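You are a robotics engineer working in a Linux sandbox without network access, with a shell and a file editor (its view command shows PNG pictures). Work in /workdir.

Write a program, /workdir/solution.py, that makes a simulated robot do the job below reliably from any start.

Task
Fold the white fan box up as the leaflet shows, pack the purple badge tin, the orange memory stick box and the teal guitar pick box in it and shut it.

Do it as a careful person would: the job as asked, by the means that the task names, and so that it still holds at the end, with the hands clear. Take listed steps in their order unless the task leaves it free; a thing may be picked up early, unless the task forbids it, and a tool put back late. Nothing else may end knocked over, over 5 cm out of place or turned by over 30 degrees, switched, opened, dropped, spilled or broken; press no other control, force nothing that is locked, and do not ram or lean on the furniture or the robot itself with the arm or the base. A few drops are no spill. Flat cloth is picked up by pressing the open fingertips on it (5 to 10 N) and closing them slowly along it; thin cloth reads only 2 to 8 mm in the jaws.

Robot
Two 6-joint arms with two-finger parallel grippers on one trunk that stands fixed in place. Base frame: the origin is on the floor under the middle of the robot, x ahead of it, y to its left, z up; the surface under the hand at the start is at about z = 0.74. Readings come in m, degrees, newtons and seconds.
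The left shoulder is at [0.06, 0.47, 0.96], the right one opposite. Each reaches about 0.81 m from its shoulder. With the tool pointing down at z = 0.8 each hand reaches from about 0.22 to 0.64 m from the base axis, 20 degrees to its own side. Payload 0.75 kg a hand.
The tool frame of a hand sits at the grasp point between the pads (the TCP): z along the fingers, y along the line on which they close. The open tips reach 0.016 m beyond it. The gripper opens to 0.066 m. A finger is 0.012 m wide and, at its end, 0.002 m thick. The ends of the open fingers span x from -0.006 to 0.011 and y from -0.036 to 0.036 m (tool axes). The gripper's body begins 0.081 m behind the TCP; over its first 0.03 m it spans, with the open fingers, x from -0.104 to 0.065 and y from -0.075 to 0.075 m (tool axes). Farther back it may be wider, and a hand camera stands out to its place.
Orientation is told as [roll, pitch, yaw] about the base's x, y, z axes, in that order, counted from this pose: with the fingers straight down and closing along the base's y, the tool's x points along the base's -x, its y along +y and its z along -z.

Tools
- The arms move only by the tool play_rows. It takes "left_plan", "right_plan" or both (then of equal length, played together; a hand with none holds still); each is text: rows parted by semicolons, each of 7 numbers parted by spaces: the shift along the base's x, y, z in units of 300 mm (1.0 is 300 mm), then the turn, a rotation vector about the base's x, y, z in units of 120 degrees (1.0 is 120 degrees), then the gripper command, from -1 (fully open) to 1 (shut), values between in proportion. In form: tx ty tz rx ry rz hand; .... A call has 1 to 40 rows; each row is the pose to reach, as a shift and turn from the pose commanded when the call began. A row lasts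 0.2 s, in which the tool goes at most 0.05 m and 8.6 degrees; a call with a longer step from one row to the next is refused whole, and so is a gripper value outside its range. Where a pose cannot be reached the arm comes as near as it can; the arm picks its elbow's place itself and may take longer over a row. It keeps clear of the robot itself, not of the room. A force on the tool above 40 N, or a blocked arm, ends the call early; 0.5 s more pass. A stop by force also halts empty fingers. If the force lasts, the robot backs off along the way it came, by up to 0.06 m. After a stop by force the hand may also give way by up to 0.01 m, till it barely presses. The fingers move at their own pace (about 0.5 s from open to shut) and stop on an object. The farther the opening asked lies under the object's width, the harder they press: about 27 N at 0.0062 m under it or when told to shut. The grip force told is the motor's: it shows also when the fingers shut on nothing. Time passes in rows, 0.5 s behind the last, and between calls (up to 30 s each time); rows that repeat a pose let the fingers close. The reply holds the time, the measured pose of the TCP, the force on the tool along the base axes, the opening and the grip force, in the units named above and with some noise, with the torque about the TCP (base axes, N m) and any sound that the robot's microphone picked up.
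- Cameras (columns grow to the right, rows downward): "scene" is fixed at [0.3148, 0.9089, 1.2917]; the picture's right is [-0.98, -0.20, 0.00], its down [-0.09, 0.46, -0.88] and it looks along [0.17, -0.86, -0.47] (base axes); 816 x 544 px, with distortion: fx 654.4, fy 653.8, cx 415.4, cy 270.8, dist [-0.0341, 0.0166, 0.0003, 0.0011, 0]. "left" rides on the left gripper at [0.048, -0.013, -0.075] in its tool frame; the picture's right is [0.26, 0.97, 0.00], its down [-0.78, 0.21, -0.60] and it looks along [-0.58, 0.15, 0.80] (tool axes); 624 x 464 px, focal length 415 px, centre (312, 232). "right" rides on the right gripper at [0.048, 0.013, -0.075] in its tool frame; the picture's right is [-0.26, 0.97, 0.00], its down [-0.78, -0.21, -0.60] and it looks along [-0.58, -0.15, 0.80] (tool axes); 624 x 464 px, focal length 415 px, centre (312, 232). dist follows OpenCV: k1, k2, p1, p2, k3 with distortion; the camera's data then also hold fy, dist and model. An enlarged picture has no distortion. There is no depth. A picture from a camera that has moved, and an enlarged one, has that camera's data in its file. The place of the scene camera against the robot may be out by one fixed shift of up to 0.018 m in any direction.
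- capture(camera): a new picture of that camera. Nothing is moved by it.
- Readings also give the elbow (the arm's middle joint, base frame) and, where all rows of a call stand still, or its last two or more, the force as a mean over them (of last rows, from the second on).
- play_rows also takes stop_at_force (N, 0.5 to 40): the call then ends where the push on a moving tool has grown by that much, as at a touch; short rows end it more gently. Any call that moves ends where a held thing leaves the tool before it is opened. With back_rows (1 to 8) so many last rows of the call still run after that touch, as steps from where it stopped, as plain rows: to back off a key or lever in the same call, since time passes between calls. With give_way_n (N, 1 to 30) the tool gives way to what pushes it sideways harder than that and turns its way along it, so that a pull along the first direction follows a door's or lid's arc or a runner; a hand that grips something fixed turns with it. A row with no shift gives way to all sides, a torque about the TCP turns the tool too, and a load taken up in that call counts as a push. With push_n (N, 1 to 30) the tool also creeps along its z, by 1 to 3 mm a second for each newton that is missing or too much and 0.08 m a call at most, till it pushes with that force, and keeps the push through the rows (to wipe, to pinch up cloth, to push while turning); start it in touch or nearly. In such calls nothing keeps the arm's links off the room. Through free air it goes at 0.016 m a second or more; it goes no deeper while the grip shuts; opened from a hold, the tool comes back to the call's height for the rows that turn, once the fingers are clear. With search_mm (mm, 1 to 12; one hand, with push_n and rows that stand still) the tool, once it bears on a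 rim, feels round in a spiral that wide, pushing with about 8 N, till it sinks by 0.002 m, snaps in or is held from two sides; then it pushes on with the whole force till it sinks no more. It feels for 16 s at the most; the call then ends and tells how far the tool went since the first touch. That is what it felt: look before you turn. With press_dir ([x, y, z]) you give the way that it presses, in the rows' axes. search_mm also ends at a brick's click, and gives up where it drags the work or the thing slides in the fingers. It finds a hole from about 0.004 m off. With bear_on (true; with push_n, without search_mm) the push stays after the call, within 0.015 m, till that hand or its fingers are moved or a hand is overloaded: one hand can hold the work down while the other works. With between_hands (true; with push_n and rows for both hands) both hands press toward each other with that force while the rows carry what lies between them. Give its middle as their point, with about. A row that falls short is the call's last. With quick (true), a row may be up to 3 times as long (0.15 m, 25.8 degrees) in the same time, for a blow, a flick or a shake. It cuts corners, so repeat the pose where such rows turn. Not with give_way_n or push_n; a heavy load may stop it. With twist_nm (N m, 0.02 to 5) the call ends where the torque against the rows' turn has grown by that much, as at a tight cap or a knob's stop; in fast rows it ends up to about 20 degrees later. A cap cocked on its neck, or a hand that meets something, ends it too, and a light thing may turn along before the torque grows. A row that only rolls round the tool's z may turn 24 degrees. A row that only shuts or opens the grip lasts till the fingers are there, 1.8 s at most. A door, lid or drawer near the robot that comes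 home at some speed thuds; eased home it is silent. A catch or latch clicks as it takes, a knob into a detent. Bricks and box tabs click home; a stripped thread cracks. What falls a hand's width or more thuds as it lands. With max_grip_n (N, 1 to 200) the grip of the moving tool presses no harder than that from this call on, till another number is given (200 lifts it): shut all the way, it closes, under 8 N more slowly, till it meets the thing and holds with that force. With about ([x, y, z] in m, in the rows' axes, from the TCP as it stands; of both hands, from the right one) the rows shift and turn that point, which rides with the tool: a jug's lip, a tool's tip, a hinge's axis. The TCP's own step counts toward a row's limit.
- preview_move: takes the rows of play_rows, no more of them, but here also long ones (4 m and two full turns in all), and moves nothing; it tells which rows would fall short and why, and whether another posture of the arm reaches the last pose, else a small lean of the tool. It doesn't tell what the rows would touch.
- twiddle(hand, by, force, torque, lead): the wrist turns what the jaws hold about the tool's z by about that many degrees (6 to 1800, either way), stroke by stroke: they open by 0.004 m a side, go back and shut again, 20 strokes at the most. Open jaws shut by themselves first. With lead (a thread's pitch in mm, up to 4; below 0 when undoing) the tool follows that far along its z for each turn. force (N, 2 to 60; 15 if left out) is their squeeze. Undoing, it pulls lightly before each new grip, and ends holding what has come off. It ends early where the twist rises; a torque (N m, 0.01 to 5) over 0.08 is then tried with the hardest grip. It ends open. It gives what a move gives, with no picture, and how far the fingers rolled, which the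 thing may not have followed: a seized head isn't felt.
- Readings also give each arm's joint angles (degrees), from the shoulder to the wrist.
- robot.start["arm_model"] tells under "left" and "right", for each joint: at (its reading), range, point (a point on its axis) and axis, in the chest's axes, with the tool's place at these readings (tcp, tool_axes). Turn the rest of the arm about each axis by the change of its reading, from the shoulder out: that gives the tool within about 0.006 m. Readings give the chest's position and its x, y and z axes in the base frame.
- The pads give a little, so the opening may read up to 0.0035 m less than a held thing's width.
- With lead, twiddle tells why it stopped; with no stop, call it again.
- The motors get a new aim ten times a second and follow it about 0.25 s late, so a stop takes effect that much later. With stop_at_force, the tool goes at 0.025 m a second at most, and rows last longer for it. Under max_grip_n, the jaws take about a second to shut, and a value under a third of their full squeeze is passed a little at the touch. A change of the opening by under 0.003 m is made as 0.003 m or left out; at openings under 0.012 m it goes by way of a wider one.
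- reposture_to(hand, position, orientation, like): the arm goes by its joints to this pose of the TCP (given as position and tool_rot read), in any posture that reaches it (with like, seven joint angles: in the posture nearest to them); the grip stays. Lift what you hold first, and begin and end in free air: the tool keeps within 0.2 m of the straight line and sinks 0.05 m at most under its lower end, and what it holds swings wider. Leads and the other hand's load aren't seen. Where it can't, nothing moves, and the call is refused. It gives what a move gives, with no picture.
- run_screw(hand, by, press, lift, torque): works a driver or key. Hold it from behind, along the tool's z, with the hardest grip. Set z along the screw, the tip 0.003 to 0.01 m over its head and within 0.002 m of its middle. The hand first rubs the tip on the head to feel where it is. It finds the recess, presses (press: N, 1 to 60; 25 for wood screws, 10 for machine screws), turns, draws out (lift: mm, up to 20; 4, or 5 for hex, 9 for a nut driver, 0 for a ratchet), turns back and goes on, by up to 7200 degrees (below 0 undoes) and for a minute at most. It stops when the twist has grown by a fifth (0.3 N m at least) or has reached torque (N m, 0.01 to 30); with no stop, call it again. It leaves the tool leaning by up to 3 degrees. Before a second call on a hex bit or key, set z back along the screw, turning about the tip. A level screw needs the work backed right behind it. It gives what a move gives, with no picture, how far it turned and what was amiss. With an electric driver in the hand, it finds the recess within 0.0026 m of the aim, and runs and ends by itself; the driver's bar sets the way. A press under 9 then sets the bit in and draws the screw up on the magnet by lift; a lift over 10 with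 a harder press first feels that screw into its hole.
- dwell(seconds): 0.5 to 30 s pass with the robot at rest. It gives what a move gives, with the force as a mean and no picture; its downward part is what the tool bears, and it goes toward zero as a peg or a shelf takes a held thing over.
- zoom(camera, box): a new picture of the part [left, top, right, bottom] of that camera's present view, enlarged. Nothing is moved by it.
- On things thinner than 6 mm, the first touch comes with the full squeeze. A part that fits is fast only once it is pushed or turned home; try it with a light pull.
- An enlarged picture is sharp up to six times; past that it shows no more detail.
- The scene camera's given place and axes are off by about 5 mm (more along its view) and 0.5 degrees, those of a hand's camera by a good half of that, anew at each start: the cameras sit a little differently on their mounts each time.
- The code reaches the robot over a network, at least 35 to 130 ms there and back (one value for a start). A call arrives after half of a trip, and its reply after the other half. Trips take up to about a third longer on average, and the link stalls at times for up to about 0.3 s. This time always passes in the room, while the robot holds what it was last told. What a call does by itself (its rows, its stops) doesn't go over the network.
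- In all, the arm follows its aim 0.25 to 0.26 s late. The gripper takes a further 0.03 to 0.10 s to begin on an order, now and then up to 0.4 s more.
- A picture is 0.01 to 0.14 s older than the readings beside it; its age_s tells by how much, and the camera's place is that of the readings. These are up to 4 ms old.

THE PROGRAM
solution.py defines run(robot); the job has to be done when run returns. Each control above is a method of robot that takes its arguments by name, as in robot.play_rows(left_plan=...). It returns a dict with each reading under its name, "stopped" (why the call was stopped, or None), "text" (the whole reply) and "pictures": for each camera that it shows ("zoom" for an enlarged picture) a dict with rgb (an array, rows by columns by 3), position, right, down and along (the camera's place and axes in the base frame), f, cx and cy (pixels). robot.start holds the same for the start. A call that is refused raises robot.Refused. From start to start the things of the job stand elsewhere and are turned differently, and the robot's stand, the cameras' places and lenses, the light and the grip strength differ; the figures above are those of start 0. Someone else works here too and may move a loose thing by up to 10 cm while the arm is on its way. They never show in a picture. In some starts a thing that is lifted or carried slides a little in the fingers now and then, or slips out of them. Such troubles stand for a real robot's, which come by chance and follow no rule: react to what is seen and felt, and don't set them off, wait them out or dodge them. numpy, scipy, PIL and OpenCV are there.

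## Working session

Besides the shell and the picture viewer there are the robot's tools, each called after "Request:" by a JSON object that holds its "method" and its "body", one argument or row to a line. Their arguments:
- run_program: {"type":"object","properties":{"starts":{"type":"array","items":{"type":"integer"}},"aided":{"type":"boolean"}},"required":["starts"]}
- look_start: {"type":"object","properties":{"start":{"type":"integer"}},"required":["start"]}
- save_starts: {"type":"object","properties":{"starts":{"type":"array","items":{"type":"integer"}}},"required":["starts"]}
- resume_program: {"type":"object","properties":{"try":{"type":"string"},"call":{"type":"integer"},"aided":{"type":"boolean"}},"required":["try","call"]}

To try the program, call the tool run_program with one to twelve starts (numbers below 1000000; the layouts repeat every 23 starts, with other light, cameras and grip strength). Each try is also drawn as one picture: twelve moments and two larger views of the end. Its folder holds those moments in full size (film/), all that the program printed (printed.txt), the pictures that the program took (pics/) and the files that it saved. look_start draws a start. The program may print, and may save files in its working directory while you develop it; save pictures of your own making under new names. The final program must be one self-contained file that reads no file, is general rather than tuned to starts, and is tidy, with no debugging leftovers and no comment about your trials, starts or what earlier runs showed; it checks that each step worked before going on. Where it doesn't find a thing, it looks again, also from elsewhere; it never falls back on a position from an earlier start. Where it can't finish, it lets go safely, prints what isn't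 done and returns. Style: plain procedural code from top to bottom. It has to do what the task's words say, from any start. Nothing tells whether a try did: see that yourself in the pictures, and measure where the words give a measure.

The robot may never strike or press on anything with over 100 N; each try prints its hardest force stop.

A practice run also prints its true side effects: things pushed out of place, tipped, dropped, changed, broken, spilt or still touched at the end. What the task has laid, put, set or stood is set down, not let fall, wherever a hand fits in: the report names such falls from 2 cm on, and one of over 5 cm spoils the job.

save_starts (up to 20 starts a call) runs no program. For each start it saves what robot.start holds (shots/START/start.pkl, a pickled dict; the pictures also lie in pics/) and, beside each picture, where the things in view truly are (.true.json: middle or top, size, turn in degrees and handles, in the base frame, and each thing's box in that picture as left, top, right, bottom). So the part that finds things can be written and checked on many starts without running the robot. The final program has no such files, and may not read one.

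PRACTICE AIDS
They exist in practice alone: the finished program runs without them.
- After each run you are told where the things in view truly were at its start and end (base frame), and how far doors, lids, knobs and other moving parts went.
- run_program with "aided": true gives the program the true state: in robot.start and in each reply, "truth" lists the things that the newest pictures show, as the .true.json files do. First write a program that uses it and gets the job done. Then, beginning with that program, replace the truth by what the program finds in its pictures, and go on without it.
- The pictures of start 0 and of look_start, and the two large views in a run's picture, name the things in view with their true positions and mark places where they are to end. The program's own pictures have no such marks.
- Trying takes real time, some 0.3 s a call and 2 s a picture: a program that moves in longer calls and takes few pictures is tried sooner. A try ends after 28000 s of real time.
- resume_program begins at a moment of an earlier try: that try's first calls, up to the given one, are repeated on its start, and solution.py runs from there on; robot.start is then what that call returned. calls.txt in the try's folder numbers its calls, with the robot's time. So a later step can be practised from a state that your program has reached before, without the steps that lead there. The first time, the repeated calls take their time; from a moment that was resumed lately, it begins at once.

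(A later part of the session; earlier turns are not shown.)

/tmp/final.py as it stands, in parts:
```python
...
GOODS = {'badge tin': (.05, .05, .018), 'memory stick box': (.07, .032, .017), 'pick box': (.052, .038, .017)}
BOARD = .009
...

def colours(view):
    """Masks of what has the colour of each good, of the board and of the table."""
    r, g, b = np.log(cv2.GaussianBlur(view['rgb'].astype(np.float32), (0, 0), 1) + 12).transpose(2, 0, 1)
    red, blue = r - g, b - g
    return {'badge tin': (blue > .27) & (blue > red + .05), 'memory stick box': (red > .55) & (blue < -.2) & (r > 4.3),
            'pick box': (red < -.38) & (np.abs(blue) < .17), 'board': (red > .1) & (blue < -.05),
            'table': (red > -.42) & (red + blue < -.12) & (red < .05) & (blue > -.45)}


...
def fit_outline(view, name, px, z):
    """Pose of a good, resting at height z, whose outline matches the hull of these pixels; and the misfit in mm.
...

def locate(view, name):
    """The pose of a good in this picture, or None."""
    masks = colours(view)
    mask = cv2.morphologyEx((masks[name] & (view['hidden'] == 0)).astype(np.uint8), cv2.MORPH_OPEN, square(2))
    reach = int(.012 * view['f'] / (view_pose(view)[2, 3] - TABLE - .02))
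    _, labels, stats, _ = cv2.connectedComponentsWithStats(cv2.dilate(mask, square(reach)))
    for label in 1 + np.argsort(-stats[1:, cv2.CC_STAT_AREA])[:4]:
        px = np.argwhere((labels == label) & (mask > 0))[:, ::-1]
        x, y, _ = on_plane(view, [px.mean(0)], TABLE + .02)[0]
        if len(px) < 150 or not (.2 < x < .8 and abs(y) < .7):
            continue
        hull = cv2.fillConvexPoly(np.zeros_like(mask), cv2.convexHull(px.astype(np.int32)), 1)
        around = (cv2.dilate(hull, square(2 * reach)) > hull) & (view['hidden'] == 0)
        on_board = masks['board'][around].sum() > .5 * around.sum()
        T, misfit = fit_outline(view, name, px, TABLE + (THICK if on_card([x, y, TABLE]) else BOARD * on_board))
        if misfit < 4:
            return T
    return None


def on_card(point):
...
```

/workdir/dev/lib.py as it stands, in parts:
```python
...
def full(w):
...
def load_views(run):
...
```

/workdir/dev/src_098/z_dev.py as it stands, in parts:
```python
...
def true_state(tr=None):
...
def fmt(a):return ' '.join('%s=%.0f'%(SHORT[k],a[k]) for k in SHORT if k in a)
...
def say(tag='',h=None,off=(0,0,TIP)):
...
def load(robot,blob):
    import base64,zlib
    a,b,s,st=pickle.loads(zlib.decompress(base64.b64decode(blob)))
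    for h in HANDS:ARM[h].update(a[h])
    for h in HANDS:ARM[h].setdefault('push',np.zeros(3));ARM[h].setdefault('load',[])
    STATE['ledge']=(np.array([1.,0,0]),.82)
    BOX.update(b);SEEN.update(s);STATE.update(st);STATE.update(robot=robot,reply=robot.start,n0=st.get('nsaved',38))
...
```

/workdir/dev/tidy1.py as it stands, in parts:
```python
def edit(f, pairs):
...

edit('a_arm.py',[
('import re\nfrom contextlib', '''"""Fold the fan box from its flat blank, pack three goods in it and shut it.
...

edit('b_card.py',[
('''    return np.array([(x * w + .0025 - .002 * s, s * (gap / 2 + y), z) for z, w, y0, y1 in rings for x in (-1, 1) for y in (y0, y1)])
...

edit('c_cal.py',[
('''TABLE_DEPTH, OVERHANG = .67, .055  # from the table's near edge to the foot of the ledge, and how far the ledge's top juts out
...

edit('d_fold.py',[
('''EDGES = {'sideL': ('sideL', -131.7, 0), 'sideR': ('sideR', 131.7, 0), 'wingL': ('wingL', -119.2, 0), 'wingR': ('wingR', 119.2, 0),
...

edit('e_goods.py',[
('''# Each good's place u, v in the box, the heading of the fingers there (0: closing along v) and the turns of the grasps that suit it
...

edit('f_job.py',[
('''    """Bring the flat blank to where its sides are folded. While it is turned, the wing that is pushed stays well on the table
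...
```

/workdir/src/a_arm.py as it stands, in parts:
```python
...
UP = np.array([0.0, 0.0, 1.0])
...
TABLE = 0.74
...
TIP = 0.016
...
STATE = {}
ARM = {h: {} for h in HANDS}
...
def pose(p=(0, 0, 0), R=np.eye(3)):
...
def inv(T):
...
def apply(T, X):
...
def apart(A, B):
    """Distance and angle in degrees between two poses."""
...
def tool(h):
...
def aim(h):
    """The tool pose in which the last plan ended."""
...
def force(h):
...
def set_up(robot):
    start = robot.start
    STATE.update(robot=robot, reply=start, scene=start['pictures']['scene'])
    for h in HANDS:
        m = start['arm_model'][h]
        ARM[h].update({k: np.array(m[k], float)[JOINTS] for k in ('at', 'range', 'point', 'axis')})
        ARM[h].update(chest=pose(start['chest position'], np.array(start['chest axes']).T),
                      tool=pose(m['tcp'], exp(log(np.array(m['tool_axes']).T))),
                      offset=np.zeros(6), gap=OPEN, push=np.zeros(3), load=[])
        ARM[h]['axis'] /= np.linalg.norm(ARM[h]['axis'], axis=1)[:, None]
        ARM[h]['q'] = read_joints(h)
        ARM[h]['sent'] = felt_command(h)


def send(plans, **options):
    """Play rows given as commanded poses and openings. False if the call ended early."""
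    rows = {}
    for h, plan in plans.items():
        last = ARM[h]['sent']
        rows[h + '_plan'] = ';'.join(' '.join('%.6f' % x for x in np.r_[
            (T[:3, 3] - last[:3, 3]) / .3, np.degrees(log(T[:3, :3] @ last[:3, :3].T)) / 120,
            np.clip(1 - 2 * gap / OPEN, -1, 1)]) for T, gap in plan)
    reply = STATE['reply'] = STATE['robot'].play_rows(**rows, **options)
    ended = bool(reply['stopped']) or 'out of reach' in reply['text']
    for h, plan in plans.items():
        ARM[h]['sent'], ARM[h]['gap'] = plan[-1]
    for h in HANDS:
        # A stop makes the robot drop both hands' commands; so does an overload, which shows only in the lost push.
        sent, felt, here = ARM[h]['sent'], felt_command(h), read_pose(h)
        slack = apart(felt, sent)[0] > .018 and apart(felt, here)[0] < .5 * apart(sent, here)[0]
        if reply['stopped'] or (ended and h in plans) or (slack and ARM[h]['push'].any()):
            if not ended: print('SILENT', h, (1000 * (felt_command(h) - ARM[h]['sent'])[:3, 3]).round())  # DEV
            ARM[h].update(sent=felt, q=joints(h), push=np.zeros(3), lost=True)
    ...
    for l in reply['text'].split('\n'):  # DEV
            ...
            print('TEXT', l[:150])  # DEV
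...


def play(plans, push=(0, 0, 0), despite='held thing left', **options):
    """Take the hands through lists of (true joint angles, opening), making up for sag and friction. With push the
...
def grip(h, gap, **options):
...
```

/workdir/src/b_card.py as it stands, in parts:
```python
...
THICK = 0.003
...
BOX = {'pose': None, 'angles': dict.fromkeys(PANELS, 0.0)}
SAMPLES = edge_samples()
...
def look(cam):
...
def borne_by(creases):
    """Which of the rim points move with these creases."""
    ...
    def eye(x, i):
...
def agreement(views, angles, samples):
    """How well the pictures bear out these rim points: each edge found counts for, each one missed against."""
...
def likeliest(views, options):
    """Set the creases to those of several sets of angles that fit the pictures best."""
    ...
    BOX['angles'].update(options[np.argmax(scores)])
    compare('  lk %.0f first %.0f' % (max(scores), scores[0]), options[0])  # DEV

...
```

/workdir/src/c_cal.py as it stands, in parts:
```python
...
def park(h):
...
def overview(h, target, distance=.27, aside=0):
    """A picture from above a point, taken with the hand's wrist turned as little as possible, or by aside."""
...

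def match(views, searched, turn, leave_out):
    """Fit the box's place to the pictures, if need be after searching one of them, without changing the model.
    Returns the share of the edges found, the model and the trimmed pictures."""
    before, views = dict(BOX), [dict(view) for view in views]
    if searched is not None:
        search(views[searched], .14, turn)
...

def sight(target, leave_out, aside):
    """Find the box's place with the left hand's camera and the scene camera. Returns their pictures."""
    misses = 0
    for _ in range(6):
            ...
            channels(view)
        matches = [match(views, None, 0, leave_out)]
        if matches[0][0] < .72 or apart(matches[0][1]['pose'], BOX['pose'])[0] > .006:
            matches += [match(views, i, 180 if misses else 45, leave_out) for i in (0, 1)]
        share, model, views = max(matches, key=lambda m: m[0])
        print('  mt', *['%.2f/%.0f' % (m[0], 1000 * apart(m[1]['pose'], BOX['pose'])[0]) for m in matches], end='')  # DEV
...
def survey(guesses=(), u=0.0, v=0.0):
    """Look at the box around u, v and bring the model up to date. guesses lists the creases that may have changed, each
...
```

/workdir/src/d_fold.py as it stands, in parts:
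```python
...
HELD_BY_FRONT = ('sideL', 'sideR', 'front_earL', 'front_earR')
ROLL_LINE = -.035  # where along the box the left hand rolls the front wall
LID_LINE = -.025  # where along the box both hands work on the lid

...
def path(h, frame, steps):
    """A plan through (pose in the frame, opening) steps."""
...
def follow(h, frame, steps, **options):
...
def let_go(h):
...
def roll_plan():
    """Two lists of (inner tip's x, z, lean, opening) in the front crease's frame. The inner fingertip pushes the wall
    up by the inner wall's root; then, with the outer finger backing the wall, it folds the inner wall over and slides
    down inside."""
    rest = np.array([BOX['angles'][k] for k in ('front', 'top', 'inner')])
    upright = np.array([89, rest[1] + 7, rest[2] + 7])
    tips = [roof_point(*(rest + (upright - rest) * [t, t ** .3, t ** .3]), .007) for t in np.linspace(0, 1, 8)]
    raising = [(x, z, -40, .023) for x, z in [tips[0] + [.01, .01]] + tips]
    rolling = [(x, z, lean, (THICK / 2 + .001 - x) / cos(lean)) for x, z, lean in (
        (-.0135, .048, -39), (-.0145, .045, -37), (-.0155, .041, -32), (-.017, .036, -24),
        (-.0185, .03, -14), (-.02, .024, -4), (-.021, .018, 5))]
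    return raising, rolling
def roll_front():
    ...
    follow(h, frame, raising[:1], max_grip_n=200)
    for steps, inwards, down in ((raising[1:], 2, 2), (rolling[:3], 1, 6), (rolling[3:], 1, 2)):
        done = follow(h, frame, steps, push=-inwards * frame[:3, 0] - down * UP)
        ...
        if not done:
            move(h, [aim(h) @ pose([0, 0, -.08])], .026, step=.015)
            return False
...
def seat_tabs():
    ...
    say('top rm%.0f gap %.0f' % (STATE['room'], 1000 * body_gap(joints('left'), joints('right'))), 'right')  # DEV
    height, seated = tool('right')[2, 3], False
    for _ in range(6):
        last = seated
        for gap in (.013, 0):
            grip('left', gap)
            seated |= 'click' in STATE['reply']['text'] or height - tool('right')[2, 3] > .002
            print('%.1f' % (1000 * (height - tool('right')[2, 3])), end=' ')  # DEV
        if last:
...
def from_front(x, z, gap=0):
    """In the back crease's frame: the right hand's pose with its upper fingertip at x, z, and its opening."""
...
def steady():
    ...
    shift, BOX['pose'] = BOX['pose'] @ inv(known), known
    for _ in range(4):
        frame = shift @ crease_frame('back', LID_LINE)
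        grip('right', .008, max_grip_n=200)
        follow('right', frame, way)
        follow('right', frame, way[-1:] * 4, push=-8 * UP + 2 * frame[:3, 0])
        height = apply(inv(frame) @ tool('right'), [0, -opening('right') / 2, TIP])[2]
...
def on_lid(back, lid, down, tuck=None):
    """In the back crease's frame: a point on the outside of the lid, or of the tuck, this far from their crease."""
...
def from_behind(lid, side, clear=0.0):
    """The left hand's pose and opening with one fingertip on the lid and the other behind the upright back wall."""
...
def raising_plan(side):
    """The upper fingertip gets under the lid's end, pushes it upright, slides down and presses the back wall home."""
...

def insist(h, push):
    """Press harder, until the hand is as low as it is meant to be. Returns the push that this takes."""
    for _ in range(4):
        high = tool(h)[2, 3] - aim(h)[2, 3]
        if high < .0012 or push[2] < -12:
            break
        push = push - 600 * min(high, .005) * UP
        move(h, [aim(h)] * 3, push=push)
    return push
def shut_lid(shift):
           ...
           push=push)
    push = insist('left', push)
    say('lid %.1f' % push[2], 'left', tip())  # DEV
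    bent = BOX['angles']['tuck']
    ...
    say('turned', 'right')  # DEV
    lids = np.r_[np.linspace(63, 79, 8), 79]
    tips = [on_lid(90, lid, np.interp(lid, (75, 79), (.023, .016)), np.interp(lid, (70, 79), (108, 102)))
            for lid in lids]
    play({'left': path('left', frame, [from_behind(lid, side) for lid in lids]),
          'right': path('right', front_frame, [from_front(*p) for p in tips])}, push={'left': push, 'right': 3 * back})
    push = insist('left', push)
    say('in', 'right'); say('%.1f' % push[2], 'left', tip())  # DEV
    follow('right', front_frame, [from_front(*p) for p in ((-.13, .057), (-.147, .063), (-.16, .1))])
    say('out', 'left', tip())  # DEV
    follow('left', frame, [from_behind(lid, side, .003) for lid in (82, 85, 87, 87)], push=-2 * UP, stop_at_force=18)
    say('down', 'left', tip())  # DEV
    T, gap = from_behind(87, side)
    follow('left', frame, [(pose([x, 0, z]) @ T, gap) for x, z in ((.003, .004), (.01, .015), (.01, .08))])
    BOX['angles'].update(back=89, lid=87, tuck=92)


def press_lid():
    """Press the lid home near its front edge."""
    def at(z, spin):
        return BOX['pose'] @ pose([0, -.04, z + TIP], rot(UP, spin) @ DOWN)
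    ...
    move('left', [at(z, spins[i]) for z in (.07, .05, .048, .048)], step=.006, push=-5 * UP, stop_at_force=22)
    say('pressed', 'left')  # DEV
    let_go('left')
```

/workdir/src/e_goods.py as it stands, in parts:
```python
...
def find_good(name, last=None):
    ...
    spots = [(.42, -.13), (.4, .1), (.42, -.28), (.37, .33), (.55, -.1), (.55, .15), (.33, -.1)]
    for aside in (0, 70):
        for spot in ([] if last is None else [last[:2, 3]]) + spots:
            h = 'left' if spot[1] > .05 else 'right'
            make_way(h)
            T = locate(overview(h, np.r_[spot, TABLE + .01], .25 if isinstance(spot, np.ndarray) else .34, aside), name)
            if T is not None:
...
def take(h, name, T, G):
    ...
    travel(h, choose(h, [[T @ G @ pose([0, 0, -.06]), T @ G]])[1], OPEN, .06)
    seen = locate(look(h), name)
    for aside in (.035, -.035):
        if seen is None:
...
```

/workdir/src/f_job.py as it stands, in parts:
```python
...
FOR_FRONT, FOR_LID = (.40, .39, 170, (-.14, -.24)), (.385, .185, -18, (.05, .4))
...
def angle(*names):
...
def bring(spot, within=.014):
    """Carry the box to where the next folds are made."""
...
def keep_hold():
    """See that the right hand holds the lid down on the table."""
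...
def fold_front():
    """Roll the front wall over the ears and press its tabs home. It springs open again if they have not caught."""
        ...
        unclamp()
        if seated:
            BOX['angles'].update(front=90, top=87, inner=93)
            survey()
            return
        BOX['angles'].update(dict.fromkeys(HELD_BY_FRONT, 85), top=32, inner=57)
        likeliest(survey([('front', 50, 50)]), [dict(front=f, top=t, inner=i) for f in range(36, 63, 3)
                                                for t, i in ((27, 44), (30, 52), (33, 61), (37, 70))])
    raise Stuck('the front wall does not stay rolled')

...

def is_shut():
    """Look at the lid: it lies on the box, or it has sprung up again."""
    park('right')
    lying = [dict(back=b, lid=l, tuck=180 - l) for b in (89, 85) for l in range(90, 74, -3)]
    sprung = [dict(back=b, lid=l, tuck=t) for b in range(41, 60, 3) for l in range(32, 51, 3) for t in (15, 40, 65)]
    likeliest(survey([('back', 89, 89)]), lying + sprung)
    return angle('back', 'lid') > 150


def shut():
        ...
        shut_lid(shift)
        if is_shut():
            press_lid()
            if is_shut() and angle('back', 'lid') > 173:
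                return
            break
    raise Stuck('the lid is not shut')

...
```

```bash
cd /workdir && grep -h '^pressed' runs/09[5-9]*/log.txt | sed 's/.*tip \[\([^]]*\)\].*F \[\([^]]*\)\].*/\1 \2/' | awk '{printf "%s/%s ", $3, $6}'; echo
cp -r src dev/src_099; sed -n 1,7p dev/tidy1.py > dev/ed.py; cat > dev/fix1.py <<'EOF'
exec(open('/workdir/dev/ed.py').read())
edit('a_arm.py',[
("scene=start['pictures']['scene'])","scene=start['pictures']['scene'], clicked=False)"),
('''    for h, plan in plans.items():
        ARM[h]['sent'], ARM[h]['gap'] = plan[-1]
''','''    STATE['clicked'] |= 'click' in reply['text']
    for h, plan in plans.items():
        ARM[h]['sent'], ARM[h]['gap'] = plan[-1]
'''),
])
edit('z_dev.py',[("    STATE['ledge']=(np","    STATE['clicked']=False\n    STATE['ledge']=(np")])
edit('c_cal.py',[
('''def match(views, searched, turn, leave_out):
    """Fit the box's place to the pictures, if need be after searching one of them, without changing the model.
    Returns the share of the edges found, the model and the trimmed pictures."""
    before, views = dict(BOX), [dict(view) for view in views]
''','''def match(views, searched, turn, leave_out, shape):
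    """Fit the place of a box with these crease angles to the pictures, if need be after searching one of them, without
    changing the model. Returns the share of the edges found, the fitted model and the trimmed pictures."""
    before, views = dict(BOX), [dict(view) for view in views]
    BOX['angles'] = {**BOX['angles'], **shape}
'''),
('''def sight(target, leave_out, aside):
    """Find the box's place with the left hand's camera and the scene camera. Returns their pictures."""
''','''def sight(target, leave_out, aside=0, shapes=({},)):
    """Find the box's place, in whichever of these shapes it is, with the left hand's camera and the scene camera.
    Returns their pictures."""
'''),
('''        matches = [match(views, None, 0, leave_out)]
        if matches[0][0] < .72 or apart(matches[0][1]['pose'], BOX['pose'])[0] > .006:
            matches += [match(views, i, 180 if misses else 45, leave_out) for i in (0, 1)]
''','''        matches = [max((match(views, None, 0, leave_out, shape) for shape in shapes), key=lambda m: m[0])]
        if matches[0][0] < .72 or apart(matches[0][1]['pose'], BOX['pose'])[0] > .006:
            matches += [match(views, i, 180 if misses else 45, leave_out, shape) for i in (0, 1) for shape in shapes]
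'''),
])
edit('b_card.py',[
("'  lk %.0f first %.0f' % (max(scores), scores[0])","'  lk %.0f first %.0f last %.0f' % (max(scores), scores[0], max(scores[len(scores) // 4:]))"),
])
edit('d_fold.py',[
('''    height, seated = tool('right')[2, 3], False
    for _ in range(6):
        last = seated
        for gap in (.013, 0):
            grip('left', gap)
            seated |= 'click' in STATE['reply']['text'] or height - tool('right')[2, 3] > .002
''','''    height, seated = tool('right')[2, 3], STATE['clicked']
    for _ in range(6):
        last = seated
        for gap in (.013, 0):
            grip('left', gap)
            seated |= STATE['clicked'] or height - tool('right')[2, 3] > .002
'''),
('''def insist(h, push):
    """Press harder, until the hand is as low as it is meant to be. Returns the push that this takes."""
    for _ in range(4):
        high = tool(h)[2, 3] - aim(h)[2, 3]
        if high < .0012 or push[2] < -12:
            break
        push = push - 600 * min(high, .005) * UP
''','''def too_high(h):
    return tool(h)[2, 3] - aim(h)[2, 3]


def insist(h, push, most):
    """Press harder, until the hand is as low as it is meant to be. Returns the push that this takes."""
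    for _ in range(4):
        if too_high(h) < .0012 or -push[2] > most:
            break
        push = push - 600 * min(too_high(h), .005) * UP
'''),
('''    push = insist('left', push)
    say('lid %.1f\'''','''    push = insist('left', push, 12)
    say('lid %.1f\''''),
('''    lids = np.r_[np.linspace(63, 79, 8), 79]
    tips = [on_lid(90, lid, np.interp(lid, (75, 79), (.023, .016)), np.interp(lid, (70, 79), (108, 102)))
            for lid in lids]
    play({'left': path('left', frame, [from_behind(lid, side) for lid in lids]),
          'right': path('right', front_frame, [from_front(*p) for p in tips])}, push={'left': push, 'right': 3 * back})
    push = insist('left', push)
    say('in', 'right'); say('%.1f' % push[2], 'left', tip())  # DEV
    follow('right', front_frame, [from_front(*p) for p in ((-.13, .057), (-.147, .063), (-.16, .1))])
    say('out', 'left', tip())  # DEV
    follow('left', frame, [from_behind(lid, side, .003) for lid in (82, 85, 87, 87)], push=-2 * UP, stop_at_force=18)
    say('down', 'left', tip())  # DEV
    T, gap = from_behind(87, side)
    follow('left', frame, [(pose([x, 0, z]) @ T, gap) for x, z in ((.003, .004), (.01, .015), (.01, .08))])
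    BOX['angles'].update(back=89, lid=87, tuck=92)


def press_lid():
    """Press the lid home near its front edge."""
''','''
    def guide(lids, deeper):
        tips = [on_lid(90, lid, np.interp(lid, (75, 79), (.023, .016)), np.interp(lid, (70, 79), (108, 102)))
                + [np.interp(lid, (63, 69), (0, deeper)), 0] for lid in lids]
        play({'left': path('left', frame, [from_behind(lid, side) for lid in lids]),
              'right': path('right', front_frame, [from_front(*p) for p in tips])},
             push={'left': push, 'right': 3 * back})

    # If the lid does not come down, the tuck stands on the front wall: ease the lid and push the tuck farther in.
    for deeper in (.0025, .0055, .0085):
        deeper += STATE.get('bias', 0)  # DEV
        guide(np.r_[np.linspace(63, 79, 8), 79], deeper)
        harder = insist('left', push, 7)  # DEV+
        say('in', 'right'); say('%.1f' % harder[2], 'left', tip())  # DEV
        if too_high('left') < .003:
            break
        guide(np.r_[np.linspace(77, 63, 6), 63], deeper)
    else:
        follow('right', front_frame, [from_front(x, .08) for x in (-.14, -.165)] + [from_front(-.165, .12)])
        follow('left', frame, raising_plan(side)[:1:-1] + raising_plan(side)[:1])
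        return
    follow('right', front_frame, [from_front(*p) for p in ((-.13, .057), (-.147, .063), (-.16, .1))])
    say('out', 'left', tip())  # DEV
    follow('left', frame, [from_behind(lid, side, .003) for lid in (82, 85, 87, 87)], push=-2 * UP, stop_at_force=18)
    say('down', 'left', tip())  # DEV
    T, gap = from_behind(87, side)
    follow('left', frame, [(pose([x, 0, z]) @ T, gap) for x, z in ((.003, .004), (.01, .015), (.01, .08))])
    BOX['angles'].update(LID_SHUT)


def press_lid():
    """Press the lid home near its front edge. False if the fingers do not meet it there."""
'''),
('''    say('pressed', 'left')  # DEV
    let_go('left')
''','''    say('pressed', 'left')  # DEV
    height = apply(inv(BOX['pose']) @ tool('left'), TIP * UP)[2]
    let_go('left')
    return .0435 < height < .054
'''),
('''LID_LINE = -.025''','''WALL_ROLLED, WALL_SPRUNG = dict(front=90, top=87, inner=93), dict(front=50, top=32, inner=57)
LID_SHUT, LID_SPRUNG = dict(back=89, lid=87, tuck=92), dict(back=47, lid=42, tuck=65)
LID_LINE = -.025'''),
])
edit('d_fold.py',[('''ROLL_LINE = -.035  # where along the box the left hand rolls the front wall
''',''),('''LID_LINE = -.025''','''ROLL_LINE = -.035  # where along the box the left hand rolls the front wall
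LID_LINE = -.025''')])
edit('e_goods.py',[
('''def colours(view):
    """Masks of what has the colour of each good, of the board and of the table."""
''','''def colours(view, vivid=1.0):
    """Masks of what has the colour of each good, at least this vividly, and of the board and the table."""
'''),
('''    return {'badge tin': (blue > .27) & (blue > red + .05), 'memory stick box': (red > .55) & (blue < -.2) & (r > 4.3),
            'pick box': (red < -.38) & (np.abs(blue) < .17), 'board': (red > .1) & (blue < -.05),
''','''    return {'badge tin': (blue > .27 * vivid) & (blue > red + .05 * vivid),
            'memory stick box': (red > .55 * vivid) & (blue < -.2 * vivid) & (r > 4.3),
            'pick box': (red < -.38 * vivid) & (np.abs(blue) < .17),
            'board': (red > .1) & (blue < -.05),
'''),
('''def locate(view, name):
    """The pose of a good in this picture, or None."""
    masks = colours(view)
''','''def candidates(view, name, vivid):
    """For the largest patches of a good's colour: the good's pose if it is that patch, and the misfit."""
    masks = colours(view, vivid)
'''),
('''        T, misfit = fit_outline(view, name, px, TABLE + (THICK if on_card([x, y, TABLE]) else BOARD * on_board))
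        print('m%.1f' % misfit, end=' ')  # DEV
        if misfit < 4:
            return T
    return None
''','''        yield fit_outline(view, name, px, TABLE + (THICK if on_card([x, y, TABLE]) else BOARD * on_board))


def locate(view, name):
    """The pose of a good in this picture, or None. Bright light pales its colour, so paler patches are tried too,
    but these have to fit its outline more closely."""
    best, least = None, 4
    for vivid, doubt in ((1, 1), (.8, 1.6), (.62, 2)):
        for T, misfit in candidates(view, name, vivid):
            print('m%.1f' % misfit, end=' ')  # DEV
            if misfit * doubt < least:
                best, least = T, misfit * doubt
            if least < 1.5:
                return best
    return best
'''),
])
edit('f_job.py',[
('''    for _ in range(4):
        bring(FOR_FRONT, .025)
        keep_hold()
        seated = False
''','''    sprung = [dict(front=f, top=t, inner=i) for f in range(36, 63, 3) for t, i in ((27, 44), (30, 52), (33, 61), (37, 70))]
    for _ in range(6):
        bring(FOR_FRONT, .025)
        keep_hold()
        seated = STATE['clicked'] = False
'''),
('''        if seated:
            BOX['angles'].update(front=90, top=87, inner=93)
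            survey()
            return
        BOX['angles'].update(dict.fromkeys(HELD_BY_FRONT, 85), top=32, inner=57)
        likeliest(survey([('front', 50, 50)]), [dict(front=f, top=t, inner=i) for f in range(36, 63, 3)
                                                for t, i in ((27, 44), (30, 52), (33, 61), (37, 70))])
''','''        if not seated:
            BOX['angles'].update(dict.fromkeys(HELD_BY_FRONT, 85), **WALL_SPRUNG)
            likeliest(survey([('front', 50, 50)]), [WALL_ROLLED] + sprung)
        if seated or angle('front') > 80:
            BOX['angles'].update(dict.fromkeys(HELD_BY_FRONT, 89), **WALL_ROLLED)
            survey()
            return
'''),
('''def is_shut():
    """Look at the lid: it lies on the box, or it has sprung up again."""
    park('right')
    lying = [dict(back=b, lid=l, tuck=180 - l) for b in (89, 85) for l in range(90, 74, -3)]
    sprung = [dict(back=b, lid=l, tuck=t) for b in range(41, 60, 3) for l in range(32, 51, 3) for t in (15, 40, 65)]
    likeliest(survey([('back', 89, 89)]), lying + sprung)
    return angle('back', 'lid') > 150
''','''def lid_lies(may_lie=True):
    """Look whether the lid lies on the box or has sprung up again."""
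    park('right')
    lying = [dict(back=b, lid=a, tuck=180 - a) for b in (89, 85) for a in range(90, 74, -3)]
    sprung = [dict(back=b, lid=a, tuck=t) for b in range(20, 60, 3) for a in range(32, 51, 3) for t in (15, 40, 65)]
    likeliest(sight([0, 0, .02], ['back'], shapes=[LID_SHUT] * may_lie + [LID_SPRUNG]), lying * may_lie + sprung)
    BOX['last survey'] = [('back', angle('back'), angle('back'))], 0, 0
    return angle('back', 'lid') > 150
'''),
('''        if is_shut():
            press_lid()
            if is_shut() and angle('back', 'lid') > 173:
                return
            break
''','''        if lid_lies() and lid_lies(may_lie=press_lid()):
            if angle('back', 'lid') > 173:
                return
            break
'''),
])
EOF
python3 dev/fix1.py && python3 dev/final.py /tmp/final.py && python3 dev/lint.py /tmp/final.py; awk 'length>120 {print FNR": "length": "$0}' /tmp/final.py
```

```text
50/20 48/21 49/21 46/17 45/14 47/17 49/20 49/20 50/21 46/18 49/20 49/19 48/19 49/21 47/17 49/21 41/5 50/21 50/19 48/20 50/2 50/20 49/20 48/18 
unused globals set()
2063 lines; longest 123
1913: 123:     sprung = [dict(front=f, top=t, inner=i) for f in range(36, 63, 3) for t, i in ((27, 44), (30, 52), (33, 61), (37, 70))]
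```

```bash
cd /workdir && cat > dev/fix2.py <<'EOF'
exec(open('/workdir/dev/ed.py').read())
edit('d_fold.py',[
('''    height = apply(inv(BOX['pose']) @ tool('left'), TIP * UP)[2]
    let_go('left')
    return .0435 < height < .054
''','''    height, borne = apply(inv(BOX['pose']) @ tool('left'), TIP * UP)[2], force('left')[2]
    let_go('left')
    return height < .054 and (height > .0445 or borne > 11)
'''),
('''        follow('left', frame, raising_plan(side)[:1:-1] + raising_plan(side)[:1])
''','''        BOX['angles'].update(LID_SPRUNG)
        follow('left', frame, raising_plan(side)[::-1])
'''),
])
edit('f_job.py',[('''range(36, 63, 3) for t, i in ((27''','''range(36, 63, 3)
              for t, i in ((27''')])
EOF
python3 dev/fix2.py; cat > dev/t.py <<'EOF'
exec(open('/workdir/dev/lib.py').read())
import io,contextlib
STATE['reply']={}
sprung=[dict(front=f, top=t, inner=i) for f in range(36, 63, 3) for t, i in ((27, 44), (30, 52), (33, 61), (37, 70))]
for run in sorted(glob.glob('/workdir/runs/09[89]*/views.pkl')):
    V=load_views(run);out=[]
    for i,(w,a,b,t) in enumerate(V[:-2]):
        if a['front']==50 and a['top']==32 and w['camera']=='left' and not (V[i+2][1]['front']==50 and V[i+2][1]['top']==32):
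            views=[dict(full(V[i][0]),trim=np.eye(4)),dict(full(V[i+1][0]),trim=np.eye(4))];BOX.update(pose=V[i+2][2],angles=dict(a))
            views[0]['slack']=2;views[1]['slack']=5
            _,m,views=match(views,None,0,['front'],{});BOX.update(m)
            s=[agreement(views,{**BOX['angles'],**o},SAMPLES[borne_by(o)]) for o in [WALL_ROLLED]+sprung]
            out.append('%.0f/%.0f'%(s[0],max(s[1:])))
    print(run.split('/')[-2],out)
V=load_views('/workdir/runs/099_start34/views.pkl')
for i in range(-16,0):
    BOX['pose']=V[i][2];T=locate(full(V[i][0]),'memory stick box');print(None if T is None else (T[:3,3]*1000).round())
EOF
python3 dev/t.py
```

```text
098_start21 ['-5/64', '-3/64']
098_start23 []
098_start24 ['-1/45']
098_start25 []
098_start26 ['-12/49']
098_start27 ['13/112']
098_start28 ['0/31']
098_start37 ['3/96']
099_start29 []
099_start30 []
099_start31 ['0/53']
099_start32 ['11/104']
099_start33 ['-15/122']
099_start34 []
099_start35 ['-8/47']
099_start36 []
099_start38 ['-3/39']
099_start39 ['-1/100', '4/128', '49/-1']
099_start40 ['-13/96']
099_start41 ['-8/86']
m12.3 m3.8 m0.6 [380. 350. 743.]
None
m6.9 minf minf None
None
m7.6 m1.2 m0.6 [379. 353. 743.]
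None
None
None
m5.5 m0.8 [380. 350. 743.]
m7.0 m5.9 m25.5 m5.4 None
m21.3 m16.2 m0.2 [383. 354. 743.]
m8.0 m6.9 m6.8 m29.2 m11.5 minf None
m4.0 m1.0 [380. 349. 743.]
None
None
m7.1 m6.2 m43.1 m5.1 None
```

```bash
cd /workdir && cat > dev/t.py <<'EOF'
exec(open('/workdir/dev/lib.py').read())
import io,contextlib
from multiprocessing import Pool
def one(run):
    V=load_views(run);out=[];n=0
    for i,(w,a,b,t) in enumerate(V):
        if w['camera']!='scene' and a['front']>88 and a['wingL']<5:
            v=full(w);BOX['pose']=b
            for name in GOODS:
                with contextlib.redirect_stdout(io.StringIO()):
                    T=locate(v,name);old=next((T0 for T0,m in candidates(v,name,1) if m<4),None)
                n+=T is not None
                if (T is None)!=(old is None) or (T is not None and apart(T,old)[0]>.003):
                    f=lambda T:None if T is None else (T[:2,3]*1000).round().astype(int).tolist()
                    out.append('%d %s %s>%s'%(i,name[:3],f(old),f(T)))
    return run.split('/')[-2],n,out
for r in Pool(6).map(one,sorted(glob.glob('/workdir/runs/09[789]*/views.pkl'))):print(*r)
EOF
nproc; OMP_NUM_THREADS=1 timeout 550 python3 dev/t.py | cut -c1-260
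```

```text
2
097_start19 22 ['125 mem None>[650, -401]']
097_start20 28 []
097_start21 0 []
097_start22 30 ['156 pic None>[350, 387]']
098_start21 33 ['129 pic None>[485, -52]', '136 pic None>[486, -51]', '143 pic None>[486, -52]']
098_start23 30 []
098_start24 27 ['120 pic None>[490, -186]', '127 pic None>[491, -186]']
098_start25 28 ['144 mem None>[383, 346]']
098_start26 31 ['124 pic None>[436, -177]', '126 mem None>[405, -87]']
098_start27 26 ['131 mem None>[382, 353]', '141 bad None>[346, 394]']
098_start28 24 ['121 pic None>[300, -135]', '135 pic None>[301, -135]', '139 pic None>[300, -135]', '147 mem None>[387, 353]']
098_start37 32 ['123 pic None>[471, -66]', '129 mem None>[542, -101]']
099_start29 31 ['132 mem None>[471, -207]', '143 mem None>[382, 352]', '155 mem None>[448, -155]', '156 pic None>[352, 388]']
099_start30 29 ['126 bad None>[549, -215]']
099_start31 30 ['123 mem None>[412, -154]', '129 pic None>[362, -102]', '148 mem [381, 360]>[383, 355]']
099_start32 38 ['127 mem None>[727, -247]', '142 mem None>[386, 355]', '153 mem [383, 365]>[385, 358]']
099_start33 22 ['144 mem [379, 356]>[380, 353]']
099_start34 30 ['123 mem None>[380, 350]', '127 mem None>[379, 353]', '131 mem None>[380, 350]', '133 mem None>[383, 354]', '135 mem None>[380, 349]']
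099_start35 26 ['139 bad None>[351, 399]', '145 mem None>[690, -186]', '150 mem [384, 361]>[386, 357]']
099_start36 35 ['133 mem None>[405, -77]', '142 bad None>[342, 391]']
099_start38 28 ['151 mem None>[384, 351]', '162 mem [383, 357]>[383, 353]']
099_start39 0 []
099_start40 29 ['134 mem None>[750, -326]', '141 pic None>[347, -204]', '155 bad None>[343, 393]']
099_start41 32 []
```

```bash
cd /workdir && cat > dev/fix3.py <<'EOF'
exec(open('/workdir/dev/ed.py').read())
edit('e_goods.py',[
("(red > .55 * vivid) & (blue < -.2 * vivid) & (r > 4.3)","(red > np.clip(-.5 * blue, .55 * vivid, .55)) & (blue < -.2 * vivid) & (r > 4.3)"),
('''def locate(view, name):
    """The pose of a good in this picture, or None. Bright light pales its colour, so paler patches are tried too,
    but these have to fit its outline more closely."""
''','''def locate(view, name, near, within=.04):
    """The pose of a good in this picture, or None. Bright light pales its colour, so paler patches are tried too,
    but these have to fit its outline more closely and to lie near the place given."""
'''),
("            if misfit * doubt < least:\n","            if misfit * doubt < least and (vivid == 1 or np.linalg.norm(T[:2, 3] - near[:2]) < within):\n"),
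('''    for aside in (0, 70):
        for spot in ([] if last is None else [last[:2, 3]]) + spots:
''','''    looks = ([] if last is None else [(last[:2, 3], .25)]) + [(spot, .34) for spot in spots]
    for aside, within in ((0, .04), (70, .13)):
        for spot, distance in looks:
'''),
("T = locate(overview(h, np.r_[spot, TABLE + .01], .25 if isinstance(spot, np.ndarray) else .34, aside), name)",
 "T = locate(overview(h, np.r_[spot, TABLE + .01], distance, aside), name, spot, within)"),
('''    seen = locate(look(h), name)
    for aside''','''    seen = locate(look(h), name, T[:2, 3])
    for aside'''),
('''                seen = locate(look(h), name)
''','''                seen = locate(look(h), name, T[:2, 3])
'''),
("T[:2, 3] - near[:2]","T[:2, 3] - near"),
])
EOF
python3 dev/fix3.py; sed -i 's/T=locate(v,name);/T=locate(v,name,(0,0),9);/; s/Pool(6)/Pool(2)/; s/09\[789\]/09[79]/' dev/t.py; OMP_NUM_THREADS=1 timeout 550 python3 dev/t.py | cut -c1-200 | grep -v '\[\]'
```

```text
097_start19 22 ['125 mem None>[649, -402]']
097_start22 30 ['156 pic None>[350, 387]']
099_start29 32 ['132 mem None>[471, -207]', '143 mem None>[382, 352]', '151 mem None>[771, -359]', '155 mem None>[448, -155]', '156 pic None>[352, 388]']
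099_start30 29 ['126 bad None>[549, -215]']
099_start31 30 ['123 mem None>[412, -154]', '129 pic None>[362, -102]', '148 mem [381, 360]>[383, 355]']
099_start32 37 ['142 mem None>[386, 355]', '153 mem [383, 365]>[385, 358]']
099_start33 22 ['144 mem [379, 356]>[380, 353]']
099_start34 30 ['123 mem None>[380, 350]', '127 mem None>[379, 353]', '131 mem None>[380, 350]', '133 mem None>[383, 354]', '135 mem None>[380, 349]']
099_start35 26 ['139 bad None>[351, 399]', '145 mem None>[691, -185]', '150 mem [384, 361]>[386, 357]']
099_start36 35 ['133 mem None>[405, -77]', '142 bad None>[342, 391]']
099_start38 28 ['151 mem None>[384, 351]', '162 mem [383, 357]>[383, 353]']
099_start40 29 ['134 mem None>[751, -326]', '141 pic None>[347, -204]', '155 bad None>[343, 393]']
```

```bash
cd /workdir && cat > dev/fix4.py <<'EOF'
exec(open('/workdir/dev/ed.py').read())
edit('e_goods.py',[
('''    looks = ([] if last is None else [(last[:2, 3], .25)]) + [(spot, .34) for spot in spots]
    for aside, within in ((0, .04), (70, .13)):
        for spot, distance in looks:
''','''    looks = ([] if last is None else [(last[:2, 3], .25, .04)]) + [(spot, .34, 0) for spot in spots]
    for aside, wider in ((0, 0), (70, .13)):
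        for spot, distance, within in looks:
'''),("name, spot, within)","name, spot, within + wider)"),("near, within=.04","near, within=.03")])
edit('d_fold.py',[
("[t, t ** .3, t ** .3]), .007)","[t, t ** .3, t ** .3]), .011)"),
("(x, z, -40, .023) for","(x, z, -40, .0265) for"),
("(-.0135, .048, -39), (-.0145, .045, -37), (-.0155, .041, -32), (-.017, .036, -24),","(-.017, .048, -39), (-.018, .045, -37), (-.0185, .041, -32), (-.019, .036, -24),"),
("(-.0185, .03, -14), (-.02, .024, -4)","(-.0195, .03, -14), (-.0205, .024, -4)"),
("[aim(h) @ pose([0, 0, -.08])], .026,","[aim(h) @ pose([0, 0, -.08])], .029,"),
])
EOF
python3 dev/fix4.py; cat > dev/m2.py <<'EOF'
_say=say
def say(tag='',h=None,off=(0,0,TIP)):
    _say(tag,h,off)
    if tag.startswith(('roll','shut','seated')):print('   ',fmt({k:x for k,x in true_state()[1].items() if k in('front','top','inner')}))
def main(robot):
    STATE['tail']=30
    fold_front()
EOF
python3 dev/build.py dev/m2.py runs/099_start39/t4.pkl; grep 'SAVED t4' runs/098_start2[16]/log.txt runs/099_start{41,35,30}/log.txt
```

```text
runs/098_start21/log.txt:SAVED t4 call 369
runs/098_start26/log.txt:SAVED t4 call 356
runs/099_start41/log.txt:SAVED t4 call 360
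runs/099_start35/log.txt:SAVED t4 call 375
runs/099_start30/log.txt:SAVED t4 call 355
```

Request:
{"method": "resume_program", "body": {
  "try": "099_start39",
  "call": 361,
  "aided": true
}}

```text
start 39: the program ran to its end; ended at 657 s after 49 calls; force stops 10, the hardest at 49 N; side effects: none; picture: runs/101_start39/film.png
truly, at the start (base frame, m): white fan box middle [0.381, 0.279, 0.741], turned -87.0 degrees; purple badge tin middle [0.368, -0.126, 0.758], turned 33.0 degrees; white fan box inside top [0.382, 0.279, 0.743], turned -87.0 degrees; orange memory stick box middle [0.358, -0.046, 0.757], turned 14.0 degrees; teal guitar pick box middle [0.316, 0.021, 0.757], turned 30.0 degrees; brown goods board middle [0.349, -0.05, 0.744], turned 21.0 degrees; white fan box front wall middle [0.289, 0.274, 0.741], turned to -0.0 degrees (shut 90.0, open 0.0); white fan box back wall middle [0.472, 0.285, 0.741], turned to -0.0 degrees (shut 90.0, open 0.0); white fan box right side middle [0.387, 0.17, 0.741], turned to 0.0 degrees (shut 90.0, open 0.0); white fan box wall top middle [0.263, 0.272, 0.741], turned to -0.0 degrees (shut 90.0, open 0.0); white fan box left side middle [0.374, 0.388, 0.741], turned to 0.0 degrees (shut 90.0, open 0.0); white fan box right front ear middle [0.293, 0.165, 0.741], turned to -0.0 degrees (shut 90.0, open 0.0); white fan box inner wall middle [0.238, 0.271, 0.741], turned to 0.0 degrees (shut 90.0, open 0.0); white fan box right back ear middle [0.478, 0.176, 0.741], turned to 0.0 degrees (shut 90.0, open 0.0); white fan box left front ear middle [0.28, 0.382, 0.741], turned to -0.0 degrees (shut 90.0, open 0.0); white fan box left back ear middle [0.465, 0.394, 0.741], turned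 to 0.0 degrees (shut 90.0, open 0.0)
truly, at the end (base frame, m): white fan box middle [0.337, 0.367, 0.742], turned -111.0 degrees; purple badge tin middle [0.366, -0.126, 0.758], turned 35.0 degrees; white fan box inside top [0.338, 0.366, 0.743], turned -111.0 degrees; orange memory stick box middle [0.355, -0.046, 0.757], turned 15.0 degrees; teal guitar pick box middle [0.311, 0.02, 0.757], turned 31.0 degrees; white fan box right side middle [0.305, 0.286, 0.764], turned to 89.0 degrees (shut 90.0, open 0.0); white fan box wall top middle [0.275, 0.391, 0.787], turned to 82.1 degrees (shut 90.0, open 0.0); white fan box right back ear middle [0.379, 0.284, 0.764], turned to 82.4 degrees (shut 90.0, open 0.0); white fan box right front ear middle [0.254, 0.336, 0.765], turned to 89.6 degrees (shut 90.0, open 0.0); white fan box inner wall middle [0.279, 0.389, 0.765], turned to 96.9 degrees (shut 90.0, open 0.0); white fan box front wall middle [0.272, 0.392, 0.764], turned to 89.4 degrees (shut 90.0, open 0.0); white fan box back wall middle [0.422, 0.333, 0.742], turned to 0.0 degrees (shut 90.0, open 0.0); white fan box left front ear middle [0.296, 0.445, 0.765], turned to 89.6 degrees (shut 90.0, open 0.0); white fan box left back ear middle [0.424, 0.399, 0.764], turned to 81.8 degrees (shut 90.0, open 0.0); white fan box left side middle [0.368, 0.448, 0.764], turned to 89.0 degrees (shut 90.0, open 0.0); white fan box right lid wing middle [0.47, 0.209, 0.742], turned to 0.0 degrees (shut 90.0, open 0.0)
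truly, parts that move: white fan box front wall turns from 90 (shut) to 0 (open) degrees: -0 at the start, -0.1 to 91.3 on the way, 89.4 at the end; white fan box back wall turns from 90 (shut) to 0 (open) degrees: -0 at the start, -1.1 to 0.4 on the way, 0 at the end; white fan box right side turns from 90 (shut) to 0 (open) degrees: 0 at the start, 0 to 150.1 on the way, 89 at the end; white fan box wall top turns from 90 (shut) to 0 (open) degrees: -0 at the start, -0 to 84.1 on the way, 82.1 at the end; white fan box left side turns from 90 (shut) to 0 (open) degrees: 0 at the start, 0 to 149.9 on the way, 89 at the end; white fan box right front ear turns from 90 (shut) to 0 (open) degrees: -0 at the start, -30.8 to 158.3 on the way, 89.6 at the end; white fan box inner wall turns from 90 (shut) to 0 (open) degrees: 0 at the start, 0 to 122.4 on the way, 96.9 at the end; white fan box right back ear turns from 90 (shut) to 0 (open) degrees: 0 at the start, -31 to 154.8 on the way, 82.4 at the end
r0.80/0 roll rm23 t574 feL=94 feR=94 F=91 T=30 @[6 -2] | tip [-37 -61 54] err [0 -5 -0] F [-6 -7 1] gap 26/0N
    F=91 T=30 I=50
roll rm23 t576 feL=96 feR=98 F=91 T=41 I=60 @[6 -2] | tip [-38 -59 52] err [-0 -9 10] F [7 -5 24] gap 27/5N
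    F=91 T=41 I=60
ENDED stopped in row 5 (left hand): the force on the tool passed its limit a
roll rm23 t577 feL=90 feR=89 F=88 T=31 I=58 @[5 -3] | tip [-39 -62 55] err [0 0 0] F [3 1 4] gap 23/0N
    F=88 T=31 I=58
  mt 0.81/2 sv 0.76 [43.] F=49 |pe -6 3 -1.1 TRUE I=49(58) T=22(32)
  lk 86 first -2 last 86 F=48 T=27 I=44 |pe -6 3 -1.1 TRUE I=49(44) T=22(27)
hold rm3 t595 T=22 I=49 @[4 -9] | tip [-5 253 10] err [-3 -2 7] F [-3 -8 20] gap 26/0N
r0.77/6 roll rm25 t601 feL=92 feR=92 F=90 T=32 I=63 @[6 -4] | tip [-37 -53 53] err [0 2 -2] F [-5 -5 -2] gap 27/0N
    F=90 T=32 I=63
roll rm25 t603 feL=93 feR=93 F=91 T=35 I=84 @[6 -4] | tip [-38 -51 46] err [-0 -1 4] F [-1 -4 12] gap 26/4N
    F=91 T=35 I=84
roll rm25 t605 feL=92 feR=92 F=91 T=41 I=106 @[6 -4] | tip [-44 -47 27] err [-6 1 9] F [-1 -3 19] gap 24/6N
    F=91 T=41 I=106
shut t613 sL=88 feL=90 feR=90 F=91 T=56 I=122 @[6 -4] | tip [-43 -62 24] err [-5 0 4] F [1 1 5] gap 8/23N
    F=91 T=56 I=122
hauled t626 @[-2 -3] | tip [-37 -66 24] err [-6 9 4] F [-9 -3 17] gap 8/23N
r0.77/4 top rm7 gap 29 t636 @[-6 -2] | tip [61 -64 49] err [0 -3 1] F [9 -4 28] gap 0/18N
0.9 1.0 TEXT heard: click, click
1.6 1.7 1.7 1.8 seated True t643 T=84 I=96 @[-7 -4] | tip [61 -64 47] err [0 -2 -1] F [4 -2 26] gap 0/18N
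    F=90 T=84 I=96
hauled t652 T=84 I=97 @[2 -14] | tip [-37 -72 20] err [1 1 0] F [-0 4 0] gap 8/24N
  mt 0.83/8 0.82/8 0.83/8 sv 0.81 []  |pe 1 7 -0.9 TRUE T=82(87) I=97(93)
```

```bash
cd /workdir && cat > dev/fix5.py <<'EOF'
exec(open('/workdir/dev/ed.py').read())
edit('d_fold.py',[
("[t, t ** .3, t ** .3]), .011)","[t, t ** .3, t ** .3]), .007)"),
("(x, z, -40, .0265) for","(x, z, -40, .023) for"),
("(-.017, .048, -39), (-.018, .045, -37), (-.0185, .041, -32), (-.019, .036, -24),\n        (-.0195",
 "(-.013, .057, -40), (-.016, .059, -40), (-.0175, .059, -40), (-.0175, .056, -40),\n        (-.0175, .048, -39), (-.018, .045, -37), (-.0185, .041, -32),\n        (-.019, .036, -24), (-.0195"),
("((raising[1:], 2, 2), (rolling[:3], 1, 6), (rolling[3:], 1, 2))","((raising[1:], 2, 2), (rolling[:4], 3, 0), (rolling[4:7], 2, 6), (rolling[7:], 1, 2))"),
('''up by the inner wall's root; then, with the outer finger backing the wall, it folds the inner wall over and slides
    down inside."""''','''up by the inner wall's root; then, with the outer finger backing the wall, it steps farther out on the inner wall,
    folds it over and slides down inside."""'''),
])
EOF
python3 dev/fix5.py; cat > dev/m2.py <<'EOF'
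_say=say
def say(tag='',h=None,off=(0,0,TIP)):
    if tag.startswith(('roll','shut','seated')):print(fmt({k:x for k,x in true_state()[1].items() if k in('front','top','inner')}),end=' : ')
    _say(tag,h,off)
def main(robot):
    STATE['tail']=30
    fold_front()
EOF
python3 dev/build.py dev/m2.py runs/099_start39/t4.pkl
```

```text
(no output)
```

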